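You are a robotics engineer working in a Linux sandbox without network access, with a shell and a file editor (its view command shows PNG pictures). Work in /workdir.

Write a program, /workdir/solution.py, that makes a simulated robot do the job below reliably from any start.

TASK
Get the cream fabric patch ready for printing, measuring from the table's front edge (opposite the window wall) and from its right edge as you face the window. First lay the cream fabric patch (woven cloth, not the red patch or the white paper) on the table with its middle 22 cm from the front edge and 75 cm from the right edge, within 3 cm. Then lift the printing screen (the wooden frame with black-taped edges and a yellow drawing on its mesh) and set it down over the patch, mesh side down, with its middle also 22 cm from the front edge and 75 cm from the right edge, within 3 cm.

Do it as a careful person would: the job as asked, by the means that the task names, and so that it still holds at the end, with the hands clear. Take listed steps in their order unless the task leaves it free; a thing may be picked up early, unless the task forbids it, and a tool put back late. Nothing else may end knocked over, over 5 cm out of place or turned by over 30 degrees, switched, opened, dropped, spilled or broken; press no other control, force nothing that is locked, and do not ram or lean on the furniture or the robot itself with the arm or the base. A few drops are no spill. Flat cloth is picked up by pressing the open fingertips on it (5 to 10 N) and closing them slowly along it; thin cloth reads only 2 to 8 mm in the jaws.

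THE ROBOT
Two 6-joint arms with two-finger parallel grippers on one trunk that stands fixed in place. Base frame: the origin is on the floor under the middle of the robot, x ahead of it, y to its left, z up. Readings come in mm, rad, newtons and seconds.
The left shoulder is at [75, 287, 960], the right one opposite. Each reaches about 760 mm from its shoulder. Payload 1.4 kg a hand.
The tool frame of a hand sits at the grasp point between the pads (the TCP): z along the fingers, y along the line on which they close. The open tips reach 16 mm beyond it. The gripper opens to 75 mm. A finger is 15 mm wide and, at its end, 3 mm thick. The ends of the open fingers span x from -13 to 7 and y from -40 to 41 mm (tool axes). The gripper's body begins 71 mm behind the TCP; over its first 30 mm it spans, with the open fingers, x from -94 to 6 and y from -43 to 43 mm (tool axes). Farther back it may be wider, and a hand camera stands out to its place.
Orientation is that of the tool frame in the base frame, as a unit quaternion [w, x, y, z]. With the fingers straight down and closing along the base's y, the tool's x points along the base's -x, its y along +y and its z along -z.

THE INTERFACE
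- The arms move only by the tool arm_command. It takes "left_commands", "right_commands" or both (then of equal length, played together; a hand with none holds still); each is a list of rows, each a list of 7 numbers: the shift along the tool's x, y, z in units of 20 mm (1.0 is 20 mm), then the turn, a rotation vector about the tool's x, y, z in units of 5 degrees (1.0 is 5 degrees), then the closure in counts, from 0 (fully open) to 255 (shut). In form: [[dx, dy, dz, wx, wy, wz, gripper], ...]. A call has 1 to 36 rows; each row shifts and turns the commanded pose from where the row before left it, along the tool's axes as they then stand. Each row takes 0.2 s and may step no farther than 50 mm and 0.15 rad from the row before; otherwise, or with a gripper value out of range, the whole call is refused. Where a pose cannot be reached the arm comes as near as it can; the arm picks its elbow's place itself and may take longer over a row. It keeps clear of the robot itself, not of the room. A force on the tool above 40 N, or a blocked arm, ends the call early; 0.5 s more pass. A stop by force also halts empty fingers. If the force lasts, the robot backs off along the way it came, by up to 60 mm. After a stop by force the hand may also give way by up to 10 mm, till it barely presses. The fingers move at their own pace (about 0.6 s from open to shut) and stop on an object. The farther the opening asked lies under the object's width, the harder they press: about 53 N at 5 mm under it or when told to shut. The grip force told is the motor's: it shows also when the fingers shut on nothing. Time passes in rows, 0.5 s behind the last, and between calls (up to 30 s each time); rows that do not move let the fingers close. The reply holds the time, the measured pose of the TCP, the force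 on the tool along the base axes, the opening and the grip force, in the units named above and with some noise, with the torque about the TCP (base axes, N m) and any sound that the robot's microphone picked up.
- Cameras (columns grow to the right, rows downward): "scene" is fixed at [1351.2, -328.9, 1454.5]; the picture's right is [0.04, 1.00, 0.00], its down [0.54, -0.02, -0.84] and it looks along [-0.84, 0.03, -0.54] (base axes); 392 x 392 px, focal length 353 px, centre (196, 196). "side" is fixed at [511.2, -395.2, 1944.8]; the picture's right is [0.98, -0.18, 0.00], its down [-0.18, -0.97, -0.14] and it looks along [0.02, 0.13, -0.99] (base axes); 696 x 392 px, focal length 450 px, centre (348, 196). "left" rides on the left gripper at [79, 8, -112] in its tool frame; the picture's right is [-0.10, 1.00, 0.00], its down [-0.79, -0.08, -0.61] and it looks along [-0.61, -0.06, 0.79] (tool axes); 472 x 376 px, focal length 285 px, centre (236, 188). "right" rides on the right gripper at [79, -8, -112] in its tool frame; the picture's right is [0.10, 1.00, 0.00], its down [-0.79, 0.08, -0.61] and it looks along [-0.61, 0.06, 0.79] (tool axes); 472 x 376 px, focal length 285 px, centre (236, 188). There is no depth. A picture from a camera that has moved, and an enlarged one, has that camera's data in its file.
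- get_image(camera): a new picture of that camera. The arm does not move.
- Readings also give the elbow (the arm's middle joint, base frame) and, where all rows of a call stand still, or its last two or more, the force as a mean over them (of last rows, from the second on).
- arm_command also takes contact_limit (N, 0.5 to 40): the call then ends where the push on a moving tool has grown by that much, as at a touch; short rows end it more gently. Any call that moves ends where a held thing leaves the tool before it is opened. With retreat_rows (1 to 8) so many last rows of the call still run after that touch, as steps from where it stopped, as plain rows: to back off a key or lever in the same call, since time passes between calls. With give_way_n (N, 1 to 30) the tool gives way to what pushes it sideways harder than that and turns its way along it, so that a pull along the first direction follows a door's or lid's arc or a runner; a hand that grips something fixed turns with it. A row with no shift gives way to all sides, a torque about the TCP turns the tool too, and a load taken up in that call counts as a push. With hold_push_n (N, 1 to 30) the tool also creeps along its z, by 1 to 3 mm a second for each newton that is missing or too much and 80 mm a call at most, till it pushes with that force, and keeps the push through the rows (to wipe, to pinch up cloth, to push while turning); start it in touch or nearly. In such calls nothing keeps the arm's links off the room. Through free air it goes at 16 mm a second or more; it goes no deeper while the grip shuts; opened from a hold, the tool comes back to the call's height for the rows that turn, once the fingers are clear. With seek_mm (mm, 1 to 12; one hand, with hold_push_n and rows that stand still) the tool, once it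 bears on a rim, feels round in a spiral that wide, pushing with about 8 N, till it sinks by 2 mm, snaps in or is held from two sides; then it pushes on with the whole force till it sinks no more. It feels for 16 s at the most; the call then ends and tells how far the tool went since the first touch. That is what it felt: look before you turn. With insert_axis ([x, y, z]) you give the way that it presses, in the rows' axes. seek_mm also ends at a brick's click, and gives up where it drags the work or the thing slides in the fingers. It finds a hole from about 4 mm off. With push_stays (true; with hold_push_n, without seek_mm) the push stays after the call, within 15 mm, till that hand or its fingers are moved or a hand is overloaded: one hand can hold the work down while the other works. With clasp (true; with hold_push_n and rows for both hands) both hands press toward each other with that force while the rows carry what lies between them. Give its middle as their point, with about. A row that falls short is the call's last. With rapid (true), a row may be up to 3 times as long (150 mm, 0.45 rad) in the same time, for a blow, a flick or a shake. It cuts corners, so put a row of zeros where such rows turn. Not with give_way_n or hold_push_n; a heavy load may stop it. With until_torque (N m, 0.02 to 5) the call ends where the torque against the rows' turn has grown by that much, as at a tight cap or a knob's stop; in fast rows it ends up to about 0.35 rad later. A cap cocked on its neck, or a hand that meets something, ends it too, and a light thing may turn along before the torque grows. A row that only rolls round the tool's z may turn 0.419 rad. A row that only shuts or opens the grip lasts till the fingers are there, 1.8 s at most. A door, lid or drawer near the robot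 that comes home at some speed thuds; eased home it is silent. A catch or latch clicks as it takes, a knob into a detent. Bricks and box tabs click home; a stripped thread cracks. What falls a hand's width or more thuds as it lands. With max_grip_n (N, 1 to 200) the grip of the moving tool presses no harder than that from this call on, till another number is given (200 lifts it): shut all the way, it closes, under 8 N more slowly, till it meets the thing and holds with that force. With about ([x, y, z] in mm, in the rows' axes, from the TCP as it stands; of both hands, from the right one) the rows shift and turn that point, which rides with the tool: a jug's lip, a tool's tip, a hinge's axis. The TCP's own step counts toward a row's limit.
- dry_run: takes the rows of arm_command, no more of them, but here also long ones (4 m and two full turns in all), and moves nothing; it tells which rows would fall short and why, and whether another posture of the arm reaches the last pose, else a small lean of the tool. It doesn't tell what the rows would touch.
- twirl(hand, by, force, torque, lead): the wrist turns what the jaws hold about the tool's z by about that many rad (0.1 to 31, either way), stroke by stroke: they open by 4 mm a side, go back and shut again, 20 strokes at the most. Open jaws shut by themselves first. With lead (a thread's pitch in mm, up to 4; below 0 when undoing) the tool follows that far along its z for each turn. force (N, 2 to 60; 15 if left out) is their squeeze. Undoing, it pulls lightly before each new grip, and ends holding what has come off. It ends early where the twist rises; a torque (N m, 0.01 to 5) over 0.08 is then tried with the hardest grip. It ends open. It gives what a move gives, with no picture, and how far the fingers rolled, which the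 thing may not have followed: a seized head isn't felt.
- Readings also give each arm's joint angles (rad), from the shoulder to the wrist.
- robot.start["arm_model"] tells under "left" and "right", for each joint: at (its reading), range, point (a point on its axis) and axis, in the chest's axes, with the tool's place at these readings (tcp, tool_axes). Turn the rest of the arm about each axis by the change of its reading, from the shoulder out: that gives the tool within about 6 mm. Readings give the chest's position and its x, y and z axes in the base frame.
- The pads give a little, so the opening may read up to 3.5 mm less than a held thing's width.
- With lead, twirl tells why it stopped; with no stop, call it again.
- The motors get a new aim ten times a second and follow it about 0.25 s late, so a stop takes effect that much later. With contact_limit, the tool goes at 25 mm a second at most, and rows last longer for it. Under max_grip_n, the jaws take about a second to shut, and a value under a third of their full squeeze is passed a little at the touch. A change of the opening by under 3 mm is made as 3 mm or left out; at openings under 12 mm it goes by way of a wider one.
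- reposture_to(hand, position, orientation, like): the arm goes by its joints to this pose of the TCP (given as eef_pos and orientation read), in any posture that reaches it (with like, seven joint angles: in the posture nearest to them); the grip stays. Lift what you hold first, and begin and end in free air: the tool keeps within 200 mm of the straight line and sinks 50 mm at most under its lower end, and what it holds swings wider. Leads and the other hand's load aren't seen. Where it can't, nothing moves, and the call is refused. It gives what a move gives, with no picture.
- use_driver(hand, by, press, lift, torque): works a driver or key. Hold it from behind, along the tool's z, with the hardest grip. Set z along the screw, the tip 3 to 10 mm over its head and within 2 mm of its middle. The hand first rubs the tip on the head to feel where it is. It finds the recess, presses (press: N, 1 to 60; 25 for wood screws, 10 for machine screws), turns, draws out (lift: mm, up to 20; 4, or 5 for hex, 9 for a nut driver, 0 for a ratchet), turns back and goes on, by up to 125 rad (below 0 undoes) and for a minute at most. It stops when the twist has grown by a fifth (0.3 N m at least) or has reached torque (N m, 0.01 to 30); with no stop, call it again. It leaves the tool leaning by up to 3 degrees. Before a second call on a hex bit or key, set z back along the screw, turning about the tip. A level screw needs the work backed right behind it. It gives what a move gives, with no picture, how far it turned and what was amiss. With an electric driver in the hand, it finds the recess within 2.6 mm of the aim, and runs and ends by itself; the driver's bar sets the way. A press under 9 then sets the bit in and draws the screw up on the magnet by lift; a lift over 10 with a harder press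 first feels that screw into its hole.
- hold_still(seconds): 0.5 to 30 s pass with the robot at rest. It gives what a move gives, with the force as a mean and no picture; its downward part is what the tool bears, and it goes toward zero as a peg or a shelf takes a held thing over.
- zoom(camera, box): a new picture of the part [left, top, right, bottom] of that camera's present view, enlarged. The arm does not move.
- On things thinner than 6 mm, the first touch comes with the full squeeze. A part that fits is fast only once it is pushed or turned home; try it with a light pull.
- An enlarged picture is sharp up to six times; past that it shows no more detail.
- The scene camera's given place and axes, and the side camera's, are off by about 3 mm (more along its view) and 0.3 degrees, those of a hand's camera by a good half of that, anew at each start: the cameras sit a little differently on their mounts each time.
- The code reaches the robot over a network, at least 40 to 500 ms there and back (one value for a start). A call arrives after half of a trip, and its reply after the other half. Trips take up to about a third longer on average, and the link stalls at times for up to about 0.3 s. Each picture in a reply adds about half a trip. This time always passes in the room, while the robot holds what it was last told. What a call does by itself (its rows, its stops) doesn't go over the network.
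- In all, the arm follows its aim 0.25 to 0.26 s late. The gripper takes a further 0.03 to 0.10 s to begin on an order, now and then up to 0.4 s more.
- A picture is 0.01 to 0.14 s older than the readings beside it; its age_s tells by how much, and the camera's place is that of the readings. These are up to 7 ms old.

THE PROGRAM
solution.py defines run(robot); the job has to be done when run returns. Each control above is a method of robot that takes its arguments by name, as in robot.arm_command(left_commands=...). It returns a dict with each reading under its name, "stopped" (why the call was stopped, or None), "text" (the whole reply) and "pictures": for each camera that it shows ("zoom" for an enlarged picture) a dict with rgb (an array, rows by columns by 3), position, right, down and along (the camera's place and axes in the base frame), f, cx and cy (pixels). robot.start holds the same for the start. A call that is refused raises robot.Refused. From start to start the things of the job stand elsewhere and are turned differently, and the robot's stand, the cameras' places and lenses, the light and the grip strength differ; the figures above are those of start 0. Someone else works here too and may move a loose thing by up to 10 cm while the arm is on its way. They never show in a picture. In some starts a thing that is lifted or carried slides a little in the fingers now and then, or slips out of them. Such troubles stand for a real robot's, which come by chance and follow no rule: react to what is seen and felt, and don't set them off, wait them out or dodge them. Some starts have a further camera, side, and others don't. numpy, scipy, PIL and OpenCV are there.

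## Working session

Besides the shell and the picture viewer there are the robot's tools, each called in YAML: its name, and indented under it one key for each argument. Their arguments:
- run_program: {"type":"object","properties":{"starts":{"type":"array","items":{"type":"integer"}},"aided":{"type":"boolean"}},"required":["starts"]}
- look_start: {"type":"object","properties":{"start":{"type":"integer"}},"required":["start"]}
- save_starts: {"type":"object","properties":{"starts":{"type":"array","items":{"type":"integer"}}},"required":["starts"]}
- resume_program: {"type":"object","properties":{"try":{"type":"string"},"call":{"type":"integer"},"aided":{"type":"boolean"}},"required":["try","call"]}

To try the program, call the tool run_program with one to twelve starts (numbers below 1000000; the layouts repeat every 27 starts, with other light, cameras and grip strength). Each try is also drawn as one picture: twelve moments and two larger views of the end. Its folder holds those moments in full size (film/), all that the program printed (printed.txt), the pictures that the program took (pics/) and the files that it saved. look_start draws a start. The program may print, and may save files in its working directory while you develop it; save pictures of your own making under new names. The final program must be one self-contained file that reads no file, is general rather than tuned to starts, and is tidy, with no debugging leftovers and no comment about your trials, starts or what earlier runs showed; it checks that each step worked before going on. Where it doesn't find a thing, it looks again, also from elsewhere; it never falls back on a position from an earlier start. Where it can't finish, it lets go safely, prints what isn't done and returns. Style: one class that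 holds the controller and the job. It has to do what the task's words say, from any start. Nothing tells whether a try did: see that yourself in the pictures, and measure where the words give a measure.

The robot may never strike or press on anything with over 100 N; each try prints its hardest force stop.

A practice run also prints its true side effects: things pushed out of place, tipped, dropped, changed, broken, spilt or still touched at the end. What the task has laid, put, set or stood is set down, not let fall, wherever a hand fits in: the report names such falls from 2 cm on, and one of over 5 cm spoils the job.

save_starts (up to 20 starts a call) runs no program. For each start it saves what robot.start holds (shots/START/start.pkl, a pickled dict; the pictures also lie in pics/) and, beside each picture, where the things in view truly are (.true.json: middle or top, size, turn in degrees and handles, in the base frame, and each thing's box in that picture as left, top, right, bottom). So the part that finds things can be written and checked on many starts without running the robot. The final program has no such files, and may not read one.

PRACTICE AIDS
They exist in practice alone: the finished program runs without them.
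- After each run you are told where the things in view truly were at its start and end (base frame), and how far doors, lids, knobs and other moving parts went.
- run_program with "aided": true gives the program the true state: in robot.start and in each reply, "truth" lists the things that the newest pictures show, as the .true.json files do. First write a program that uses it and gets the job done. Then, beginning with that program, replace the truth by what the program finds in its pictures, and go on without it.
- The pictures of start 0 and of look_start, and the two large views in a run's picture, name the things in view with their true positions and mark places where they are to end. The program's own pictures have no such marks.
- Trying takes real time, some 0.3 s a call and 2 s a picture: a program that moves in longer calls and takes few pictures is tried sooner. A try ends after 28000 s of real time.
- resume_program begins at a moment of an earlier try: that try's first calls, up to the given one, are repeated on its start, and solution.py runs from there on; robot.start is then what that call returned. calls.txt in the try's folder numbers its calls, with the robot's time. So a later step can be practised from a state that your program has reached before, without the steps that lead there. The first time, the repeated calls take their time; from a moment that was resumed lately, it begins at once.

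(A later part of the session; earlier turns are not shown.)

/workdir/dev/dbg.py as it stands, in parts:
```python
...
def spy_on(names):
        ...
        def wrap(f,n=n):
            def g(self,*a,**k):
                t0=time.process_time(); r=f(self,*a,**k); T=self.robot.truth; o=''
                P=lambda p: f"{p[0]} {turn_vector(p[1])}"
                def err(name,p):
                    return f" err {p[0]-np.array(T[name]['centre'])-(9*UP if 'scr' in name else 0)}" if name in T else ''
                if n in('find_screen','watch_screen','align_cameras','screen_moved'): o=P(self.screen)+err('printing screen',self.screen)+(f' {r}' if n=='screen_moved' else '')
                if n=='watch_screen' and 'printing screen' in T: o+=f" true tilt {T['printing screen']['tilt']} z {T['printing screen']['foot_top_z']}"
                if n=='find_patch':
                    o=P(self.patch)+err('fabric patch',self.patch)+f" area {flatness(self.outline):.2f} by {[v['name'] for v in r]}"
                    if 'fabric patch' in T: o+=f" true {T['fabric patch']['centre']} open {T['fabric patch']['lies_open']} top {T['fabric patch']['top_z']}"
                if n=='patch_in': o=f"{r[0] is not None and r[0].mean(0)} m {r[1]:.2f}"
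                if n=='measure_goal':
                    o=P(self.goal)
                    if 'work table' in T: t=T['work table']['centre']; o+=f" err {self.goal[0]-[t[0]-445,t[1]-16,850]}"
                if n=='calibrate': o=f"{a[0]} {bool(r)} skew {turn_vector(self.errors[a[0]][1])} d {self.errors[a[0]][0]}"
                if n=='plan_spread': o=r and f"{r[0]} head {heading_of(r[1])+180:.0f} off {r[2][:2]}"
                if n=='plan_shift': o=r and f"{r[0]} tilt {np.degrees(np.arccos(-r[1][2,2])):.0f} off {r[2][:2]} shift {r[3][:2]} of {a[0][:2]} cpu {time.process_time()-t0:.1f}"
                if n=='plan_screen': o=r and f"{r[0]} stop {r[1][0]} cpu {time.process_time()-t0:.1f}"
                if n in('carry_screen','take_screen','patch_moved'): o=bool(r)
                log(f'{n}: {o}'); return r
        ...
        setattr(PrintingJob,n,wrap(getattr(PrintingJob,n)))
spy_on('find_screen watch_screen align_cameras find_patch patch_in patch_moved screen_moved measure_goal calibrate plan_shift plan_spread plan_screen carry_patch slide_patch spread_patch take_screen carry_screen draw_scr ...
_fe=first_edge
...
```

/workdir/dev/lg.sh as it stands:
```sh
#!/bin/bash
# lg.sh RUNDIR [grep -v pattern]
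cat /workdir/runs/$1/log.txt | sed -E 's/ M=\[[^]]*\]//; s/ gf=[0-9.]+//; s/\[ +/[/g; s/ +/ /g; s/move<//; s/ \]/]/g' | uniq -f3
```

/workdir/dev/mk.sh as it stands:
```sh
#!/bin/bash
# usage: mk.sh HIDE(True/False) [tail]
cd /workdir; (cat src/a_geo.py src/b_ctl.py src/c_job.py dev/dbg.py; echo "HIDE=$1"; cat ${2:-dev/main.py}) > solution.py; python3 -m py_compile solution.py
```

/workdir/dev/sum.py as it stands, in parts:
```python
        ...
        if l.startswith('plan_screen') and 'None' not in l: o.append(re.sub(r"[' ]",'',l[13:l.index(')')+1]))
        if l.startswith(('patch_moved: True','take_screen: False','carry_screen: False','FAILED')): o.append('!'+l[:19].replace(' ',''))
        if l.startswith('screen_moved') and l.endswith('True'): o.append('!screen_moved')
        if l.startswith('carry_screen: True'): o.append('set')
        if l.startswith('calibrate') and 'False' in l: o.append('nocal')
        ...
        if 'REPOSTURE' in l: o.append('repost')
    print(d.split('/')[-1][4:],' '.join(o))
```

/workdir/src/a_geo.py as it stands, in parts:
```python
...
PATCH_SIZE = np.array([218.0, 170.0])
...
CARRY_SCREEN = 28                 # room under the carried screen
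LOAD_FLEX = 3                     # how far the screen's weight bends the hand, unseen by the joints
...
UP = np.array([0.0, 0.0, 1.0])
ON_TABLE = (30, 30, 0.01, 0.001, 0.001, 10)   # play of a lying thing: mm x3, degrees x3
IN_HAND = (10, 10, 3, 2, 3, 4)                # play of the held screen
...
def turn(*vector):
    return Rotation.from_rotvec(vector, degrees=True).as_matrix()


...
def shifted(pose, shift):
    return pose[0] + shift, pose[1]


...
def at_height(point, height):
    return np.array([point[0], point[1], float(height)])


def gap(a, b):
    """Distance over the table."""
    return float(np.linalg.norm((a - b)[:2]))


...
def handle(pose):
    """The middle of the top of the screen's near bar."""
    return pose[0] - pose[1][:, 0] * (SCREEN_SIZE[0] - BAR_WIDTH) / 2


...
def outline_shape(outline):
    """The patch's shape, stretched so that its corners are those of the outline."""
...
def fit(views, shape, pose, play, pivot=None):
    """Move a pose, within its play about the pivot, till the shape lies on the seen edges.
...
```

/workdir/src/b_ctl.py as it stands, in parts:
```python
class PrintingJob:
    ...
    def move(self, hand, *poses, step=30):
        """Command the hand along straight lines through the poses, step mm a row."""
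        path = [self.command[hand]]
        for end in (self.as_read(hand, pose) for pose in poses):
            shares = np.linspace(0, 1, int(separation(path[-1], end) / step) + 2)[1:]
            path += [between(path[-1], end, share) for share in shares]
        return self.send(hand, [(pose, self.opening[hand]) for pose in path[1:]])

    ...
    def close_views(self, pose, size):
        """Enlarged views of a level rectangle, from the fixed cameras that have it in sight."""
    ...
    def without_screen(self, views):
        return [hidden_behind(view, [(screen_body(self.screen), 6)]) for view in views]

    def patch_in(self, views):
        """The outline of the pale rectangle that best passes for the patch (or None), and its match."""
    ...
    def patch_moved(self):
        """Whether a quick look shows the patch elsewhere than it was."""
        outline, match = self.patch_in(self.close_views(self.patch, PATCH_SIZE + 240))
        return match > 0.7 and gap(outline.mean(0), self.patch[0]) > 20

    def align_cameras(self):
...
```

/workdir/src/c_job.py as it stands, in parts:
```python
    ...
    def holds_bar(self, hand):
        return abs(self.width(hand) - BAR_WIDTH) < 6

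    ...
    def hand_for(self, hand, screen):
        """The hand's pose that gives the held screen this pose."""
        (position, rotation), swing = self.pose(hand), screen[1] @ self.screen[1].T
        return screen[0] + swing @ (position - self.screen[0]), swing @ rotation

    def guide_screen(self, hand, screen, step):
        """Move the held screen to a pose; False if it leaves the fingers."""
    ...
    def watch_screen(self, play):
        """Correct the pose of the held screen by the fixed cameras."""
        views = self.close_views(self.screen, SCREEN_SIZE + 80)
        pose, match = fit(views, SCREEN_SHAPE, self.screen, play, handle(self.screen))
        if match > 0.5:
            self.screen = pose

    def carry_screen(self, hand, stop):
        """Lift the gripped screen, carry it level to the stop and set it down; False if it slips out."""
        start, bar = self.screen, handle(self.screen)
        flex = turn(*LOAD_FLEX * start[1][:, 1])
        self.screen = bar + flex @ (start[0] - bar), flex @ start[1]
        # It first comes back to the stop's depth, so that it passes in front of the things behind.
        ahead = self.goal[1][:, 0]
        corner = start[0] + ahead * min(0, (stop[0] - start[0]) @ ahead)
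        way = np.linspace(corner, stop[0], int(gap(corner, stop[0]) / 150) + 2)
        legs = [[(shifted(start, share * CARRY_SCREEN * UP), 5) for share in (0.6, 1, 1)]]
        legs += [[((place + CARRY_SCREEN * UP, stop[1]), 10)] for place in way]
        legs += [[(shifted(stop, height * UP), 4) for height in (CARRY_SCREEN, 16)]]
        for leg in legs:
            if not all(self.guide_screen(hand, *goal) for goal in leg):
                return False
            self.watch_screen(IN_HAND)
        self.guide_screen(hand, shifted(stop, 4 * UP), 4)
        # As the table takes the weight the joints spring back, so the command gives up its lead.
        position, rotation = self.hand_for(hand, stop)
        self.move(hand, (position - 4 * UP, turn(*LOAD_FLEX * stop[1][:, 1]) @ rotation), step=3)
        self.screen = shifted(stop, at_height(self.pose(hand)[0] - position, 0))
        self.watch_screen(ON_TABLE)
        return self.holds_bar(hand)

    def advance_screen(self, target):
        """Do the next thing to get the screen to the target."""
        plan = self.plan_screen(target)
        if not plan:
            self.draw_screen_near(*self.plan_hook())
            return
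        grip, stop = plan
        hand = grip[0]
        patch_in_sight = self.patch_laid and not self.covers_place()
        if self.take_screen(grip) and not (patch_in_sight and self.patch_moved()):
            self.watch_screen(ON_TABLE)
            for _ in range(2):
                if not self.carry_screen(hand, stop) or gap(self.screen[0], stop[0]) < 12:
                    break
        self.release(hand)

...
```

```bash
cd /workdir && python3 - <<'E'
def sub(s,a,b,n=1):
    assert s.count(a)==n,(a,s.count(a))
    return s.replace(a,b)
s=open('src/b_ctl.py').read()
s=sub(s,'''        outline, match = self.patch_in(self.close_views(self.patch, PATCH_SIZE + 240))
        return match > 0.7 and gap(outline.mean(0), self.patch[0]) > 20
''','''        views = self.close_views(self.patch, PATCH_SIZE + 240)
        pose, match = fit(self.without_screen(views), outline_shape(self.outline), self.patch, ON_TABLE)
        if match > 0.6:
            return gap(pose[0], self.patch[0]) > 20
        outline, match = self.patch_in(views)
        return match > 0.7 and gap(outline.mean(0), self.patch[0]) > 20
''')
open('src/b_ctl.py','w').write(s)
s=open('src/c_job.py').read()
a=s.index("    def carry_screen"); b=s.index("    def advance_screen")
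s=s[:a]+'''    def lift_screen(self, hand):
        """Lift the gripped screen level; False if it slips out, as in the next two steps."""
        start, bar = self.screen, handle(self.screen)
        flex = turn(*LOAD_FLEX * start[1][:, 1])
        self.screen = bar + flex @ (start[0] - bar), flex @ start[1]
        return all(self.guide_screen(hand, shifted(start, share * CARRY_SCREEN * UP), 5)
                   for share in (0.6, 1, 1))

    def carry_screen(self, hand, stop):
        """Carry it first back to the stop's depth, so that it passes in front of the things behind."""
        ahead, start = self.goal[1][:, 0], at_height(self.screen[0], stop[0][2])
        corner = start + ahead * min(0, (stop[0] - start) @ ahead)
        for place in np.linspace(corner, stop[0], int(gap(corner, stop[0]) / 150) + 2):
            self.watch_screen(IN_HAND)
            # It tends to sink on the way, so it is left a little high.
            height = np.clip(self.screen[0][2] - place[2], CARRY_SCREEN, CARRY_SCREEN + 7)
            if not self.guide_screen(hand, (place + height * UP, stop[1]), 10):
                return False
        return True

    def lower_screen(self, hand, stop):
        for heights in [(CARRY_SCREEN, 17), (4,)]:
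            self.watch_screen(IN_HAND)
            if not all(self.guide_screen(hand, shifted(stop, height * UP), 4) for height in heights):
                return False
        # As the table takes the weight the joints spring back, so the command gives up its lead.
        position, rotation = self.hand_for(hand, stop)
        self.move(hand, (position - 4 * UP, turn(*LOAD_FLEX * stop[1][:, 1]) @ rotation), step=3)
        self.screen = shifted(stop, at_height(self.pose(hand)[0] - position, 0))
        self.watch_screen(ON_TABLE)
        return self.holds_bar(hand)

'''+s[b:]
s=sub(s,'''                if not self.carry_screen(hand, stop) or gap(self.screen[0], stop[0]) < 12:
''','''                held = (self.lift_screen(hand) and self.carry_screen(hand, stop)
                        and self.lower_screen(hand, stop))
                if not held or gap(self.screen[0], stop[0]) < 12:
''')
open('src/c_job.py','w').write(s)
s=open('dev/dbg.py').read()
s=s.replace("if n in('carry_screen',","if n in('carry_screen','lift_screen','lower_screen',").replace("take_screen carry_screen","take_screen lift_screen lower_screen carry_screen")
open('dev/dbg.py','w').write(s)
s=open('dev/sum.py').read()
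s=s.replace("'carry_screen: False',","'carry_screen: False','lift_screen: False','lower_screen: False',").replace("startswith('carry_screen: True')","startswith('lower_screen: True')")
s=s.replace("    print(d.split","""    z=[int(m[1])-850 for a,b in zip(L,L[1:]+['']) if (m:=re.match(r'watch_screen.*z \\[(\\d+)\\.0, (\\d+)',a))]
    o.append('foot '+','.join(str(v) for v in z))
    print(d.split""")
open('dev/sum.py','w').write(s)
E
dev/mk.sh False
```

```text
(no output)
```

run_program:
  starts: [100,101,102,103,104,105,106,107,108,109,110,111]
  aided: true

```text
start 100: the program ran to its end; ended at 129 s after 102 calls; force stops 0; side effects: none; picture: runs/026_start100/film.png
truly, at the start (base frame, mm): fabric patch middle [501.0, 221.0, 851.0], its own corners [[387.0, 140.0, 851.0], [605.0, 129.0, 851.0], [614.0, 299.0, 851.0], [396.0, 309.0, 851.0]], 100% lying open; work table middle [1015.0, 54.0, 425.0], turned -90.0 degrees; printing screen middle [573.0, -422.0, 859.0], turned -90.0 degrees
truly, at the end (base frame, mm): fabric patch middle [575.0, 37.0, 850.0], its own corners [[469.0, -52.0, 850.0], [682.0, -47.0, 850.0], [681.0, 123.0, 850.0], [463.0, 117.0, 850.0]], 100% lying open; work table middle [1015.0, 54.0, 425.0], turned -90.0 degrees; printing screen middle [571.0, 31.0, 860.0], turned -90.0 degrees

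start 101: the program ran to its end; ended at 106 s after 81 calls; force stops 0; side effects: none; picture: runs/026_start101/film.png
truly, at the start (base frame, mm): fabric patch middle [501.0, 121.0, 851.0], its own corners [[387.0, 40.0, 851.0], [605.0, 29.0, 851.0], [614.0, 199.0, 851.0], [396.0, 209.0, 851.0]], 100% lying open; work table middle [1015.0, -46.0, 425.0], turned -90.0 degrees; printing screen middle [529.0, -505.0, 859.0], turned -90.0 degrees
truly, at the end (base frame, mm): fabric patch middle [568.0, -65.0, 850.0], its own corners [[455.0, -146.0, 850.0], [668.0, -157.0, 850.0], [682.0, 13.0, 850.0], [463.0, 24.0, 851.0]], 100% lying open; work table middle [1015.0, -46.0, 425.0], turned -90.0 degrees; printing screen middle [582.0, -67.0, 860.0], turned -90.0 degrees

start 102: the program ran to its end; ended at 276 s after 175 calls; force stops 0; side effects: none; picture: runs/026_start102/film.png
truly, at the start (base frame, mm): fabric patch middle [551.0, 171.0, 851.0], its own corners [[437.0, 90.0, 851.0], [655.0, 79.0, 851.0], [664.0, 249.0, 851.0], [446.0, 259.0, 851.0]], 100% lying open; work table middle [1065.0, 4.0, 425.0], turned -90.0 degrees; printing screen middle [590.0, -468.0, 859.0], turned -90.0 degrees
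truly, at the end (base frame, mm): fabric patch middle [618.0, -8.0, 850.0], its own corners [[558.0, -133.0, 850.0], [751.0, -40.0, 850.0], [679.0, 114.0, 851.0], [486.0, 19.0, 850.0]], 100% lying open; work table middle [1065.0, 4.0, 425.0], turned -90.0 degrees; printing screen middle [623.0, -21.0, 860.0], turned -90.0 degrees

start 103: the program ran to its end; ended at 186 s after 172 calls; force stops 1, the hardest at 40 N; side effects: none; picture: runs/026_start103/film.png
truly, at the start (base frame, mm): fabric patch middle [501.0, 171.0, 851.0], its own corners [[387.0, 90.0, 851.0], [605.0, 79.0, 851.0], [614.0, 249.0, 851.0], [396.0, 259.0, 851.0]], 100% lying open; work table middle [1015.0, 4.0, 425.0], turned -90.0 degrees; printing screen middle [709.0, -379.0, 859.0], turned -90.0 degrees
truly, at the end (base frame, mm): fabric patch middle [568.0, -16.0, 850.0], its own corners [[464.0, -109.0, 850.0], [677.0, -97.0, 850.0], [673.0, 73.0, 850.0], [455.0, 60.0, 850.0]], 100% lying open; work table middle [1015.0, 4.0, 425.0], turned -90.0 degrees; printing screen middle [578.0, -18.0, 860.0], turned -90.0 degrees

start 104: the program ran to its end; ended at 167 s after 125 calls; force stops 0; side effects: none; picture: runs/026_start104/film.png
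truly, at the start (base frame, mm): fabric patch middle [501.0, 171.0, 851.0], its own corners [[387.0, 90.0, 851.0], [605.0, 79.0, 851.0], [614.0, 249.0, 851.0], [396.0, 259.0, 851.0]], 100% lying open; work table middle [1015.0, 4.0, 425.0], turned -90.0 degrees; printing screen middle [630.0, -456.0, 859.0], turned -90.0 degrees
truly, at the end (base frame, mm): fabric patch middle [567.0, -6.0, 850.0], its own corners [[451.0, -80.0, 850.0], [663.0, -105.0, 850.0], [684.0, 63.0, 850.0], [469.0, 89.0, 850.0]], 100% lying open; work table middle [1015.0, 4.0, 425.0], turned -90.0 degrees; printing screen middle [565.0, -21.0, 860.0], turned -90.0 degrees

start 105: the program ran to its end; ended at 116 s after 102 calls; force stops 1, the hardest at 40 N; side effects: none; picture: runs/026_start105/film.png
truly, at the start (base frame, mm): fabric patch middle [451.0, 121.0, 851.0], its own corners [[337.0, 40.0, 851.0], [555.0, 29.0, 851.0], [564.0, 199.0, 851.0], [346.0, 209.0, 851.0]], 100% lying open; work table middle [965.0, -46.0, 425.0], turned -90.0 degrees; printing screen middle [537.0, -367.0, 859.0], turned -90.0 degrees
truly, at the end (base frame, mm): fabric patch middle [521.0, -65.0, 850.0], its own corners [[409.0, -148.0, 850.0], [622.0, -154.0, 850.0], [634.0, 15.0, 850.0], [415.0, 21.0, 850.0]], 100% lying open; work table middle [965.0, -46.0, 425.0], turned -90.0 degrees; printing screen middle [526.0, -67.0, 860.0], turned -90.0 degrees; long tape strip middle [639.0, 289.0, 857.0], its own corners [[613.0, 428.0, 861.0], [619.0, 152.0, 880.0], [666.0, 152.0, 873.0], [661.0, 428.0, 865.0]], 100% lying open

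start 106: the program ran to its end; ended at 135 s after 96 calls; force stops 0; side effects: none; picture: runs/026_start106/film.png
truly, at the start (base frame, mm): fabric patch middle [501.0, 121.0, 851.0], its own corners [[387.0, 40.0, 851.0], [605.0, 29.0, 851.0], [614.0, 199.0, 851.0], [396.0, 209.0, 851.0]], 100% lying open; work table middle [1015.0, -46.0, 425.0], turned -90.0 degrees; printing screen middle [600.0, -393.0, 859.0], turned -90.0 degrees
truly, at the end (base frame, mm): fabric patch middle [572.0, -59.0, 850.0], its own corners [[463.0, -147.0, 850.0], [677.0, -144.0, 850.0], [680.0, 25.0, 850.0], [462.0, 23.0, 850.0]], 100% lying open; work table middle [1015.0, -46.0, 425.0], turned -90.0 degrees; printing screen middle [579.0, -65.0, 860.0], turned -89.0 degrees

start 107: the program ran to its end; ended at 172 s after 122 calls; force stops 0; side effects: none; picture: runs/026_start107/film.png
truly, at the start (base frame, mm): fabric patch middle [501.0, 121.0, 851.0], its own corners [[387.0, 40.0, 851.0], [605.0, 29.0, 851.0], [614.0, 199.0, 851.0], [396.0, 209.0, 851.0]], 100% lying open; work table middle [1015.0, -46.0, 425.0], turned -90.0 degrees; printing screen middle [654.0, -495.0, 859.0], turned -90.0 degrees
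truly, at the end (base frame, mm): fabric patch middle [564.0, -68.0, 850.0], its own corners [[459.0, -158.0, 850.0], [672.0, -150.0, 850.0], [670.0, 20.0, 850.0], [453.0, 11.0, 850.0]], 100% lying open; work table middle [1015.0, -46.0, 425.0], turned -90.0 degrees; printing screen middle [571.0, -71.0, 860.0], turned -90.0 degrees

start 108: the program ran to its end; ended at 132 s after 97 calls; force stops 0; side effects: none; picture: runs/026_start108/film.png
truly, at the start (base frame, mm): fabric patch middle [501.0, 171.0, 851.0], its own corners [[387.0, 90.0, 851.0], [605.0, 79.0, 851.0], [614.0, 249.0, 851.0], [396.0, 259.0, 851.0]], 100% lying open; work table middle [1015.0, 4.0, 425.0], turned -90.0 degrees; printing screen middle [618.0, -456.0, 859.0], turned -90.0 degrees
truly, at the end (base frame, mm): fabric patch middle [569.0, -13.0, 850.0], its own corners [[457.0, -94.0, 850.0], [668.0, -104.0, 850.0], [682.0, 64.0, 850.0], [466.0, 74.0, 851.0]], 100% lying open; work table middle [1015.0, 4.0, 425.0], turned -90.0 degrees; printing screen middle [575.0, -21.0, 860.0], turned -90.0 degrees

start 109: the program ran to its end; ended at 145 s after 131 calls; force stops 0; side effects: none; picture: runs/026_start109/film.png
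truly, at the start (base frame, mm): fabric patch middle [501.0, 171.0, 851.0], its own corners [[387.0, 90.0, 851.0], [605.0, 79.0, 851.0], [614.0, 249.0, 851.0], [396.0, 259.0, 851.0]], 100% lying open; work table middle [1015.0, 4.0, 425.0], turned -90.0 degrees; printing screen middle [493.0, -386.0, 859.0], turned -90.0 degrees
truly, at the end (base frame, mm): fabric patch middle [572.0, -5.0, 850.0], its own corners [[464.0, -91.0, 850.0], [678.0, -91.0, 850.0], [680.0, 79.0, 850.0], [463.0, 77.0, 851.0]], 100% lying open; work table middle [1015.0, 4.0, 425.0], turned -90.0 degrees; printing screen middle [575.0, -18.0, 860.0], turned -90.0 degrees

start 110: the program ran to its end; ended at 132 s after 107 calls; force stops 0; side effects: none; picture: runs/026_start110/film.png
truly, at the start (base frame, mm): fabric patch middle [451.0, 221.0, 851.0], its own corners [[337.0, 140.0, 851.0], [555.0, 129.0, 851.0], [564.0, 299.0, 851.0], [346.0, 309.0, 851.0]], 100% lying open; work table middle [965.0, 54.0, 425.0], turned -90.0 degrees; printing screen middle [622.0, -327.0, 859.0], turned -90.0 degrees; long tape strip middle [639.0, 385.0, 857.0], its own corners [[609.0, 523.0, 860.0], [622.0, 249.0, 883.0], [669.0, 249.0, 874.0], [657.0, 524.0, 864.0]], 100% lying open
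truly, at the end (base frame, mm): fabric patch middle [521.0, 37.0, 850.0], its own corners [[424.0, -61.0, 850.0], [633.0, -37.0, 850.0], [620.0, 132.0, 850.0], [403.0, 107.0, 850.0]], 100% lying open; work table middle [965.0, 54.0, 425.0], turned -90.0 degrees; printing screen middle [515.0, 29.0, 860.0], turned -90.0 degrees; long tape strip middle [639.0, 385.0, 857.0], its own corners [[609.0, 523.0, 860.0], [622.0, 249.0, 883.0], [669.0, 249.0, 874.0], [657.0, 524.0, 864.0]], 100% lying open

start 111: the program ran to its end; ended at 102 s after 81 calls; force stops 0; side effects: none; picture: runs/026_start111/film.png
truly, at the start (base frame, mm): fabric patch middle [451.0, 221.0, 851.0], its own corners [[337.0, 140.0, 851.0], [555.0, 129.0, 851.0], [564.0, 299.0, 851.0], [346.0, 309.0, 851.0]], 100% lying open; work table middle [965.0, 54.0, 425.0], turned -90.0 degrees; printing screen middle [558.0, -384.0, 859.0], turned -90.0 degrees; long tape strip middle [639.0, 385.0, 857.0], its own corners [[609.0, 523.0, 860.0], [622.0, 249.0, 883.0], [669.0, 249.0, 874.0], [657.0, 524.0, 864.0]], 100% lying open
truly, at the end (base frame, mm): fabric patch middle [517.0, 33.0, 850.0], its own corners [[412.0, -57.0, 850.0], [624.0, -50.0, 850.0], [624.0, 119.0, 850.0], [406.0, 112.0, 850.0]], 100% lying open; work table middle [965.0, 54.0, 425.0], turned -90.0 degrees; printing screen middle [526.0, 34.0, 860.0], turned -90.0 degrees; long tape strip middle [639.0, 385.0, 858.0], its own corners [[609.0, 523.0, 860.0], [622.0, 249.0, 885.0], [669.0, 249.0, 875.0], [657.0, 524.0, 864.0]], 100% lying open
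```

```bash
cd /workdir && python3 dev/sum.py 026
```

```text
start100 goalerr [ 0.7 -1.5 1. ] Cl35 Sl35 (right,90,15) set foot 0,23,40,25,30,29,28,8,0
start101 goalerr [ 6.1 -2.8 3.3] Cr35 (right,-90,0) set foot 0,27,42,27,27,30,15,1
start102 goalerr [ 2.7 -3.3 1.4] Cl35 Sl35 Sl35 Sr35 (right,90,10) set (right,90,20) set foot 0,27,45,27,18,0,0,27,43,34,29,32,17,0
start103 goalerr [ 1.5 -0.6 0.4] Cr35 Sr30 (right,-90,30) set (right,90,10) STOP#118settle !lift_screen:False (right,90,10) STOP#133take_screen set foot 0,24,42,42,7,0,0,0,24,38,33,31,30,5,0
start104 goalerr [-0.1 0.8 -3.3] Cl35 Sl35 (right,90,10) STOP#74settle !carry_screen:False (right,90,10) set foot 0,26,38,0,26,41,35,23,26,19,0
start105 goalerr [-2.5 1.2 0.3] Cr30 (right,90,10) STOP#57settle !carry_screen:False (right,90,10) STOP#66press set foot 0,27,40,0,26,41,32,33,19,0
start106 goalerr [2. 1.4 0.1] Cr35 Sr30 (right,90,10) set foot 0,21,33,31,32,31,16,1
start107 goalerr [-0.1 4.7 -1.6] Cr35 (right,-90,30) set (right,90,10) set foot 0,24,41,36,24,0,0,25,40,29,30,29,10,0
start108 goalerr [ 0.4 -5.8 -2.7] Cl35 Sr30 (right,90,10) set foot 0,23,37,35,39,32,2,0
start109 goalerr [0.1 5.2 2.1] Cl35 Sl35 (right,90,15) STOP#87settle !carry_screen:False (right,90,15) set foot 0,14,27,35,0,26,27,36,27,10,1
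start110 goalerr [-6.2 1.9 2.5] Cl30 Sl20 (right,90,10) set foot 0,24,40,37,30,23,6,1
start111 goalerr [-3.4 2.3 -1.8] Cl30 (right,90,10) set foot 0,26,38,35,31,29,12,0
```

```bash
cd /workdir && wc -l src/*.py && dev/lg.sh 026_start105 | grep -B14 -A8 "#66\[" | cut -c1-260
```

```text
  459 src/a_geo.py
  396 src/b_ctl.py
  342 src/c_job.py
 1197 total
 #54[66.7] settle r p=[393.7 -371. 908.1] dp=[-23.7 0. -3.9] dR=[0.9 7.7 1.8] F=[-8.4 2.7 -4.8] w=28.5 
 #55 zoom scene patch [520.0, -64.0, 851.0] open 1.0 top 868.0 yaw -1 screen [528.0, -368.0, 905.0] yaw 1.0 tilt 2 z [890.0, 920.0]
watch_screen: [523.6 -365.7 914.] [0.2 -1.8 0.7] err [-4.4 2.3 0.] true tilt 2 z [890.0, 920.0]
 #57[71.5] settle r p=[401.7 -226.8 910.8] dp=[-9.4 148.1 -8.1] dR=[-0.8 4.5 0.2] F=[0.2 0. 0.2] w=0.0 stopped in row 16 (right hand): the held thing left the tool; the commanded pose is now the measured one 
carry_screen: False
 #58[73.5] grip<release r p=[401.8 -227. 910.8] dp=[0.1 -0.2 0.] dR=[0. 0. 0.] F=[-1.7 -0.1 -0.1] w=75.1 
 #59 zoom scene patch [521.0, -65.0, 851.0] open 1.0 top 851.0 yaw -2 screen [528.0, -238.0, 860.0] yaw 0.0 tilt 0 z [850.0, 869.0]
find_screen: [524. -236. 868.2] [0. 0. 0.] err [-4. 2. -0.8]
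plan_screen: ('right', 90, 10) stop [517.6 -66.8 868.3] cpu 0.1
 #61[75.7] travel r p=[319.9 -249. 965.7] dp=[-81.8 -22.2 54.9] dR=[0.9 3.1 0.6] F=[4.5 2.1 1.9] w=75.1 
 #62[77.5] take_screen r p=[382.4 -236.4 913.8] dp=[66.1 13.2 -53.4] dR=[-0.3 -0. -0.2] F=[-4. 1.4 -0.5] w=75.1 
 #63 zoom scene patch [521.0, -65.0, 851.0] open 1.0 top 851.0 yaw -2 screen [528.0, -238.0, 860.0] yaw 0.0 tilt 0 z [850.0, 869.0]
screen_moved: [523.8 -236.1 868.3] [0. 0. 0.] err [-4.2 1.9 -0.7] False
 #65 get_image right patch [521.0, -65.0, 851.0] open 1.0 top 851.0 yaw -2 screen [528.0, -238.0, 860.0] yaw 0.0 tilt 0 z [850.0, 869.0]
 #66[81.5] press r p=[388.9 -236.6 866.4] dp=[3.9 -0.5 -45.8] dR=[-0.1 -0.7 -2.6] F=[-2.5 -0.1 -0.2] w=75.1 stopped in row 13 (right hand): the force on the tool passed its limit at 40 N (the readings are from after the stop); the commanded pose is now the mea
 #67[82.9] press r p=[389.7 -237.3 864.9] dp=[0.8 -0.7 -1.5] dR=[0.1 0. -0.8] F=[3.4 1.1 9.1] w=75.1 
 #68[83.9] take_screen r p=[389.2 -236.1 865.4] dp=[3.5 2.6 13.] dR=[-0. -0.9 0.2] F=[1.4 0.1 3.2] w=74.7 
 #69[86.0] grip<take_screen r p=[390.4 -236.2 865.9] dp=[4.5 -0.1 5.] dR=[-0. -1.1 0.2] F=[1.5 0.1 3.9] w=28.5 
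 #70[87.0] take_screen r p=[389.3 -236.3 866.1] dp=[3.4 -0.2 5.2] dR=[0. -0.9 0.1] F=[1.3 0.4 1.4] w=28.5 
 #71[87.7] take_screen r p=[389.2 -236. 866.2] dp=[-1.2 0.2 0.3] dR=[0. 0.2 -0.1] F=[-0.1 0. -0.5] w=28.5 
take_screen: True
 #72 zoom scene patch [521.0, -65.0, 851.0] open 1.0 top 851.0 yaw -2 screen [526.0, -241.0, 860.0] yaw -1.0 tilt 0 z [850.0, 870.0]
watch_screen: [521.5 -238.8 868.3] [-0. -0. -1.3] err [-4.5 2.2 -0.7] true tilt 0 z [850.0, 870.0]
```

```bash
cd /workdir && dev/lg.sh 026_start103 | grep -B14 -A8 "#133\[" | cut -c1-260
```

```text
 #121 zoom scene patch [568.0, -16.0, 851.0] open 1.0 top 859.0 yaw 3 screen [560.0, -342.0, 859.0] yaw 0.0 tilt 0 z [850.0, 868.0]
find_screen: [557.9 -339.5 868.8] [0. 0. 0.2] err [-2.1 2.5 0.8]
 #123 zoom scene patch [568.0, -16.0, 851.0] open 1.0 top 859.0 yaw 3 screen [560.0, -342.0, 859.0] yaw 0.0 tilt 0 z [850.0, 868.0]
patch_in: [567.9 -15.1 851.4] m 0.98
find_patch: [567.9 -15.1 851.4] [0. 0. 4.4] err [-0.1 0.9 0.4] area 0.97 by ['scene', 'side'] true [568.0, -16.0, 851.0] open 1.0 top 859.0
plan_screen: ('right', 90, 10) stop [571.5 -18.6 868.4] cpu 0.1
 #125[140.7] travel r p=[351.6 -333.1 967.] dp=[-84.1 12.9 31.6] dR=[0. 4.5 0.5] F=[3.7 -0.5 1.6] w=75.0 
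 #126[142.6] take_screen r p=[415.3 -339. 912.] dp=[66. -6.8 -55.8] dR=[-0. 0. 0.2] F=[-6.5 1.1 -1.] w=75.0 
 #127 zoom scene patch [568.0, -16.0, 851.0] open 1.0 top 859.0 yaw 3 screen [560.0, -342.0, 859.0] yaw 0.0 tilt 0 z [850.0, 868.0]
screen_moved: [557.9 -339.5 868.8] [0. 0. 0.2] err [-2.1 2.5 0.8] False
 #129 get_image right patch [568.0, -16.0, 851.0] open 1.0 top 859.0 yaw 3 screen [560.0, -342.0, 859.0] yaw 0.0 tilt 0 z [850.0, 868.0]
 #130[146.6] press r p=[429. -340.6 860.2] dp=[10.1 -0.7 -52.6] dR=[-0.1 -1. -0.1] F=[-1.8 0.2 1.4] w=75.0 
 #131[147.6] press r p=[429.4 -340.7 858.7] dp=[2.1 1.8 4.9] dR=[-0.1 -1. 0.1] F=[-0.2 0.6 6.7] w=75.0 
 #132[148.5] take_screen r p=[429.2 -339.1 859.] dp=[1.9 3.4 12.8] dR=[-0.1 -1. 0.3] F=[-3. 0.4 0.9] w=75.0 
 #133[150.0] grip<take_screen r p=[426.5 -339.2 859.4] dp=[-0.8 0.6 4.7] dR=[-0. -0.1 0.] F=[-0.6 -0.1 -0.4] w=28.6 stopped in row 3 (right hand): the force on the tool passed its limit at 40 N (the readings are from after the stop); the commanded pose is now 
 #134[151.6] grip<take_screen r p=[426.5 -339.3 859.4] dp=[0. -0.1 0.] dR=[0. 0. -0.2] F=[-1.3 0.6 -0.1] w=28.6 
 #135[152.3] take_screen r p=[426.4 -339.4 859.5] dp=[-0.1 -0.2 0.1] dR=[0. 0. -0.2] F=[-0.9 0.4 0.3] w=28.6 
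 #136[153.1] take_screen r p=[426.4 -339.4 859.5] dp=[-0.1 -0.1 0.1] dR=[-0. -0. 0.] F=[-0.8 0. -0.2] w=28.6 
take_screen: True
 #137 zoom scene patch [568.0, -16.0, 851.0] open 1.0 top 859.0 yaw 3 screen [558.0, -343.0, 859.0] yaw 0.0 tilt 0 z [850.0, 868.0]
patch_moved: False
 #139 zoom scene patch [568.0, -16.0, 851.0] open 1.0 top 859.0 yaw 3 screen [558.0, -343.0, 859.0] yaw 0.0 tilt 0 z [850.0, 868.0]
watch_screen: [556.4 -340. 868.8] [0. -0. -0.] err [-1.6 3. 0.8] true tilt 0 z [850.0, 868.0]
```

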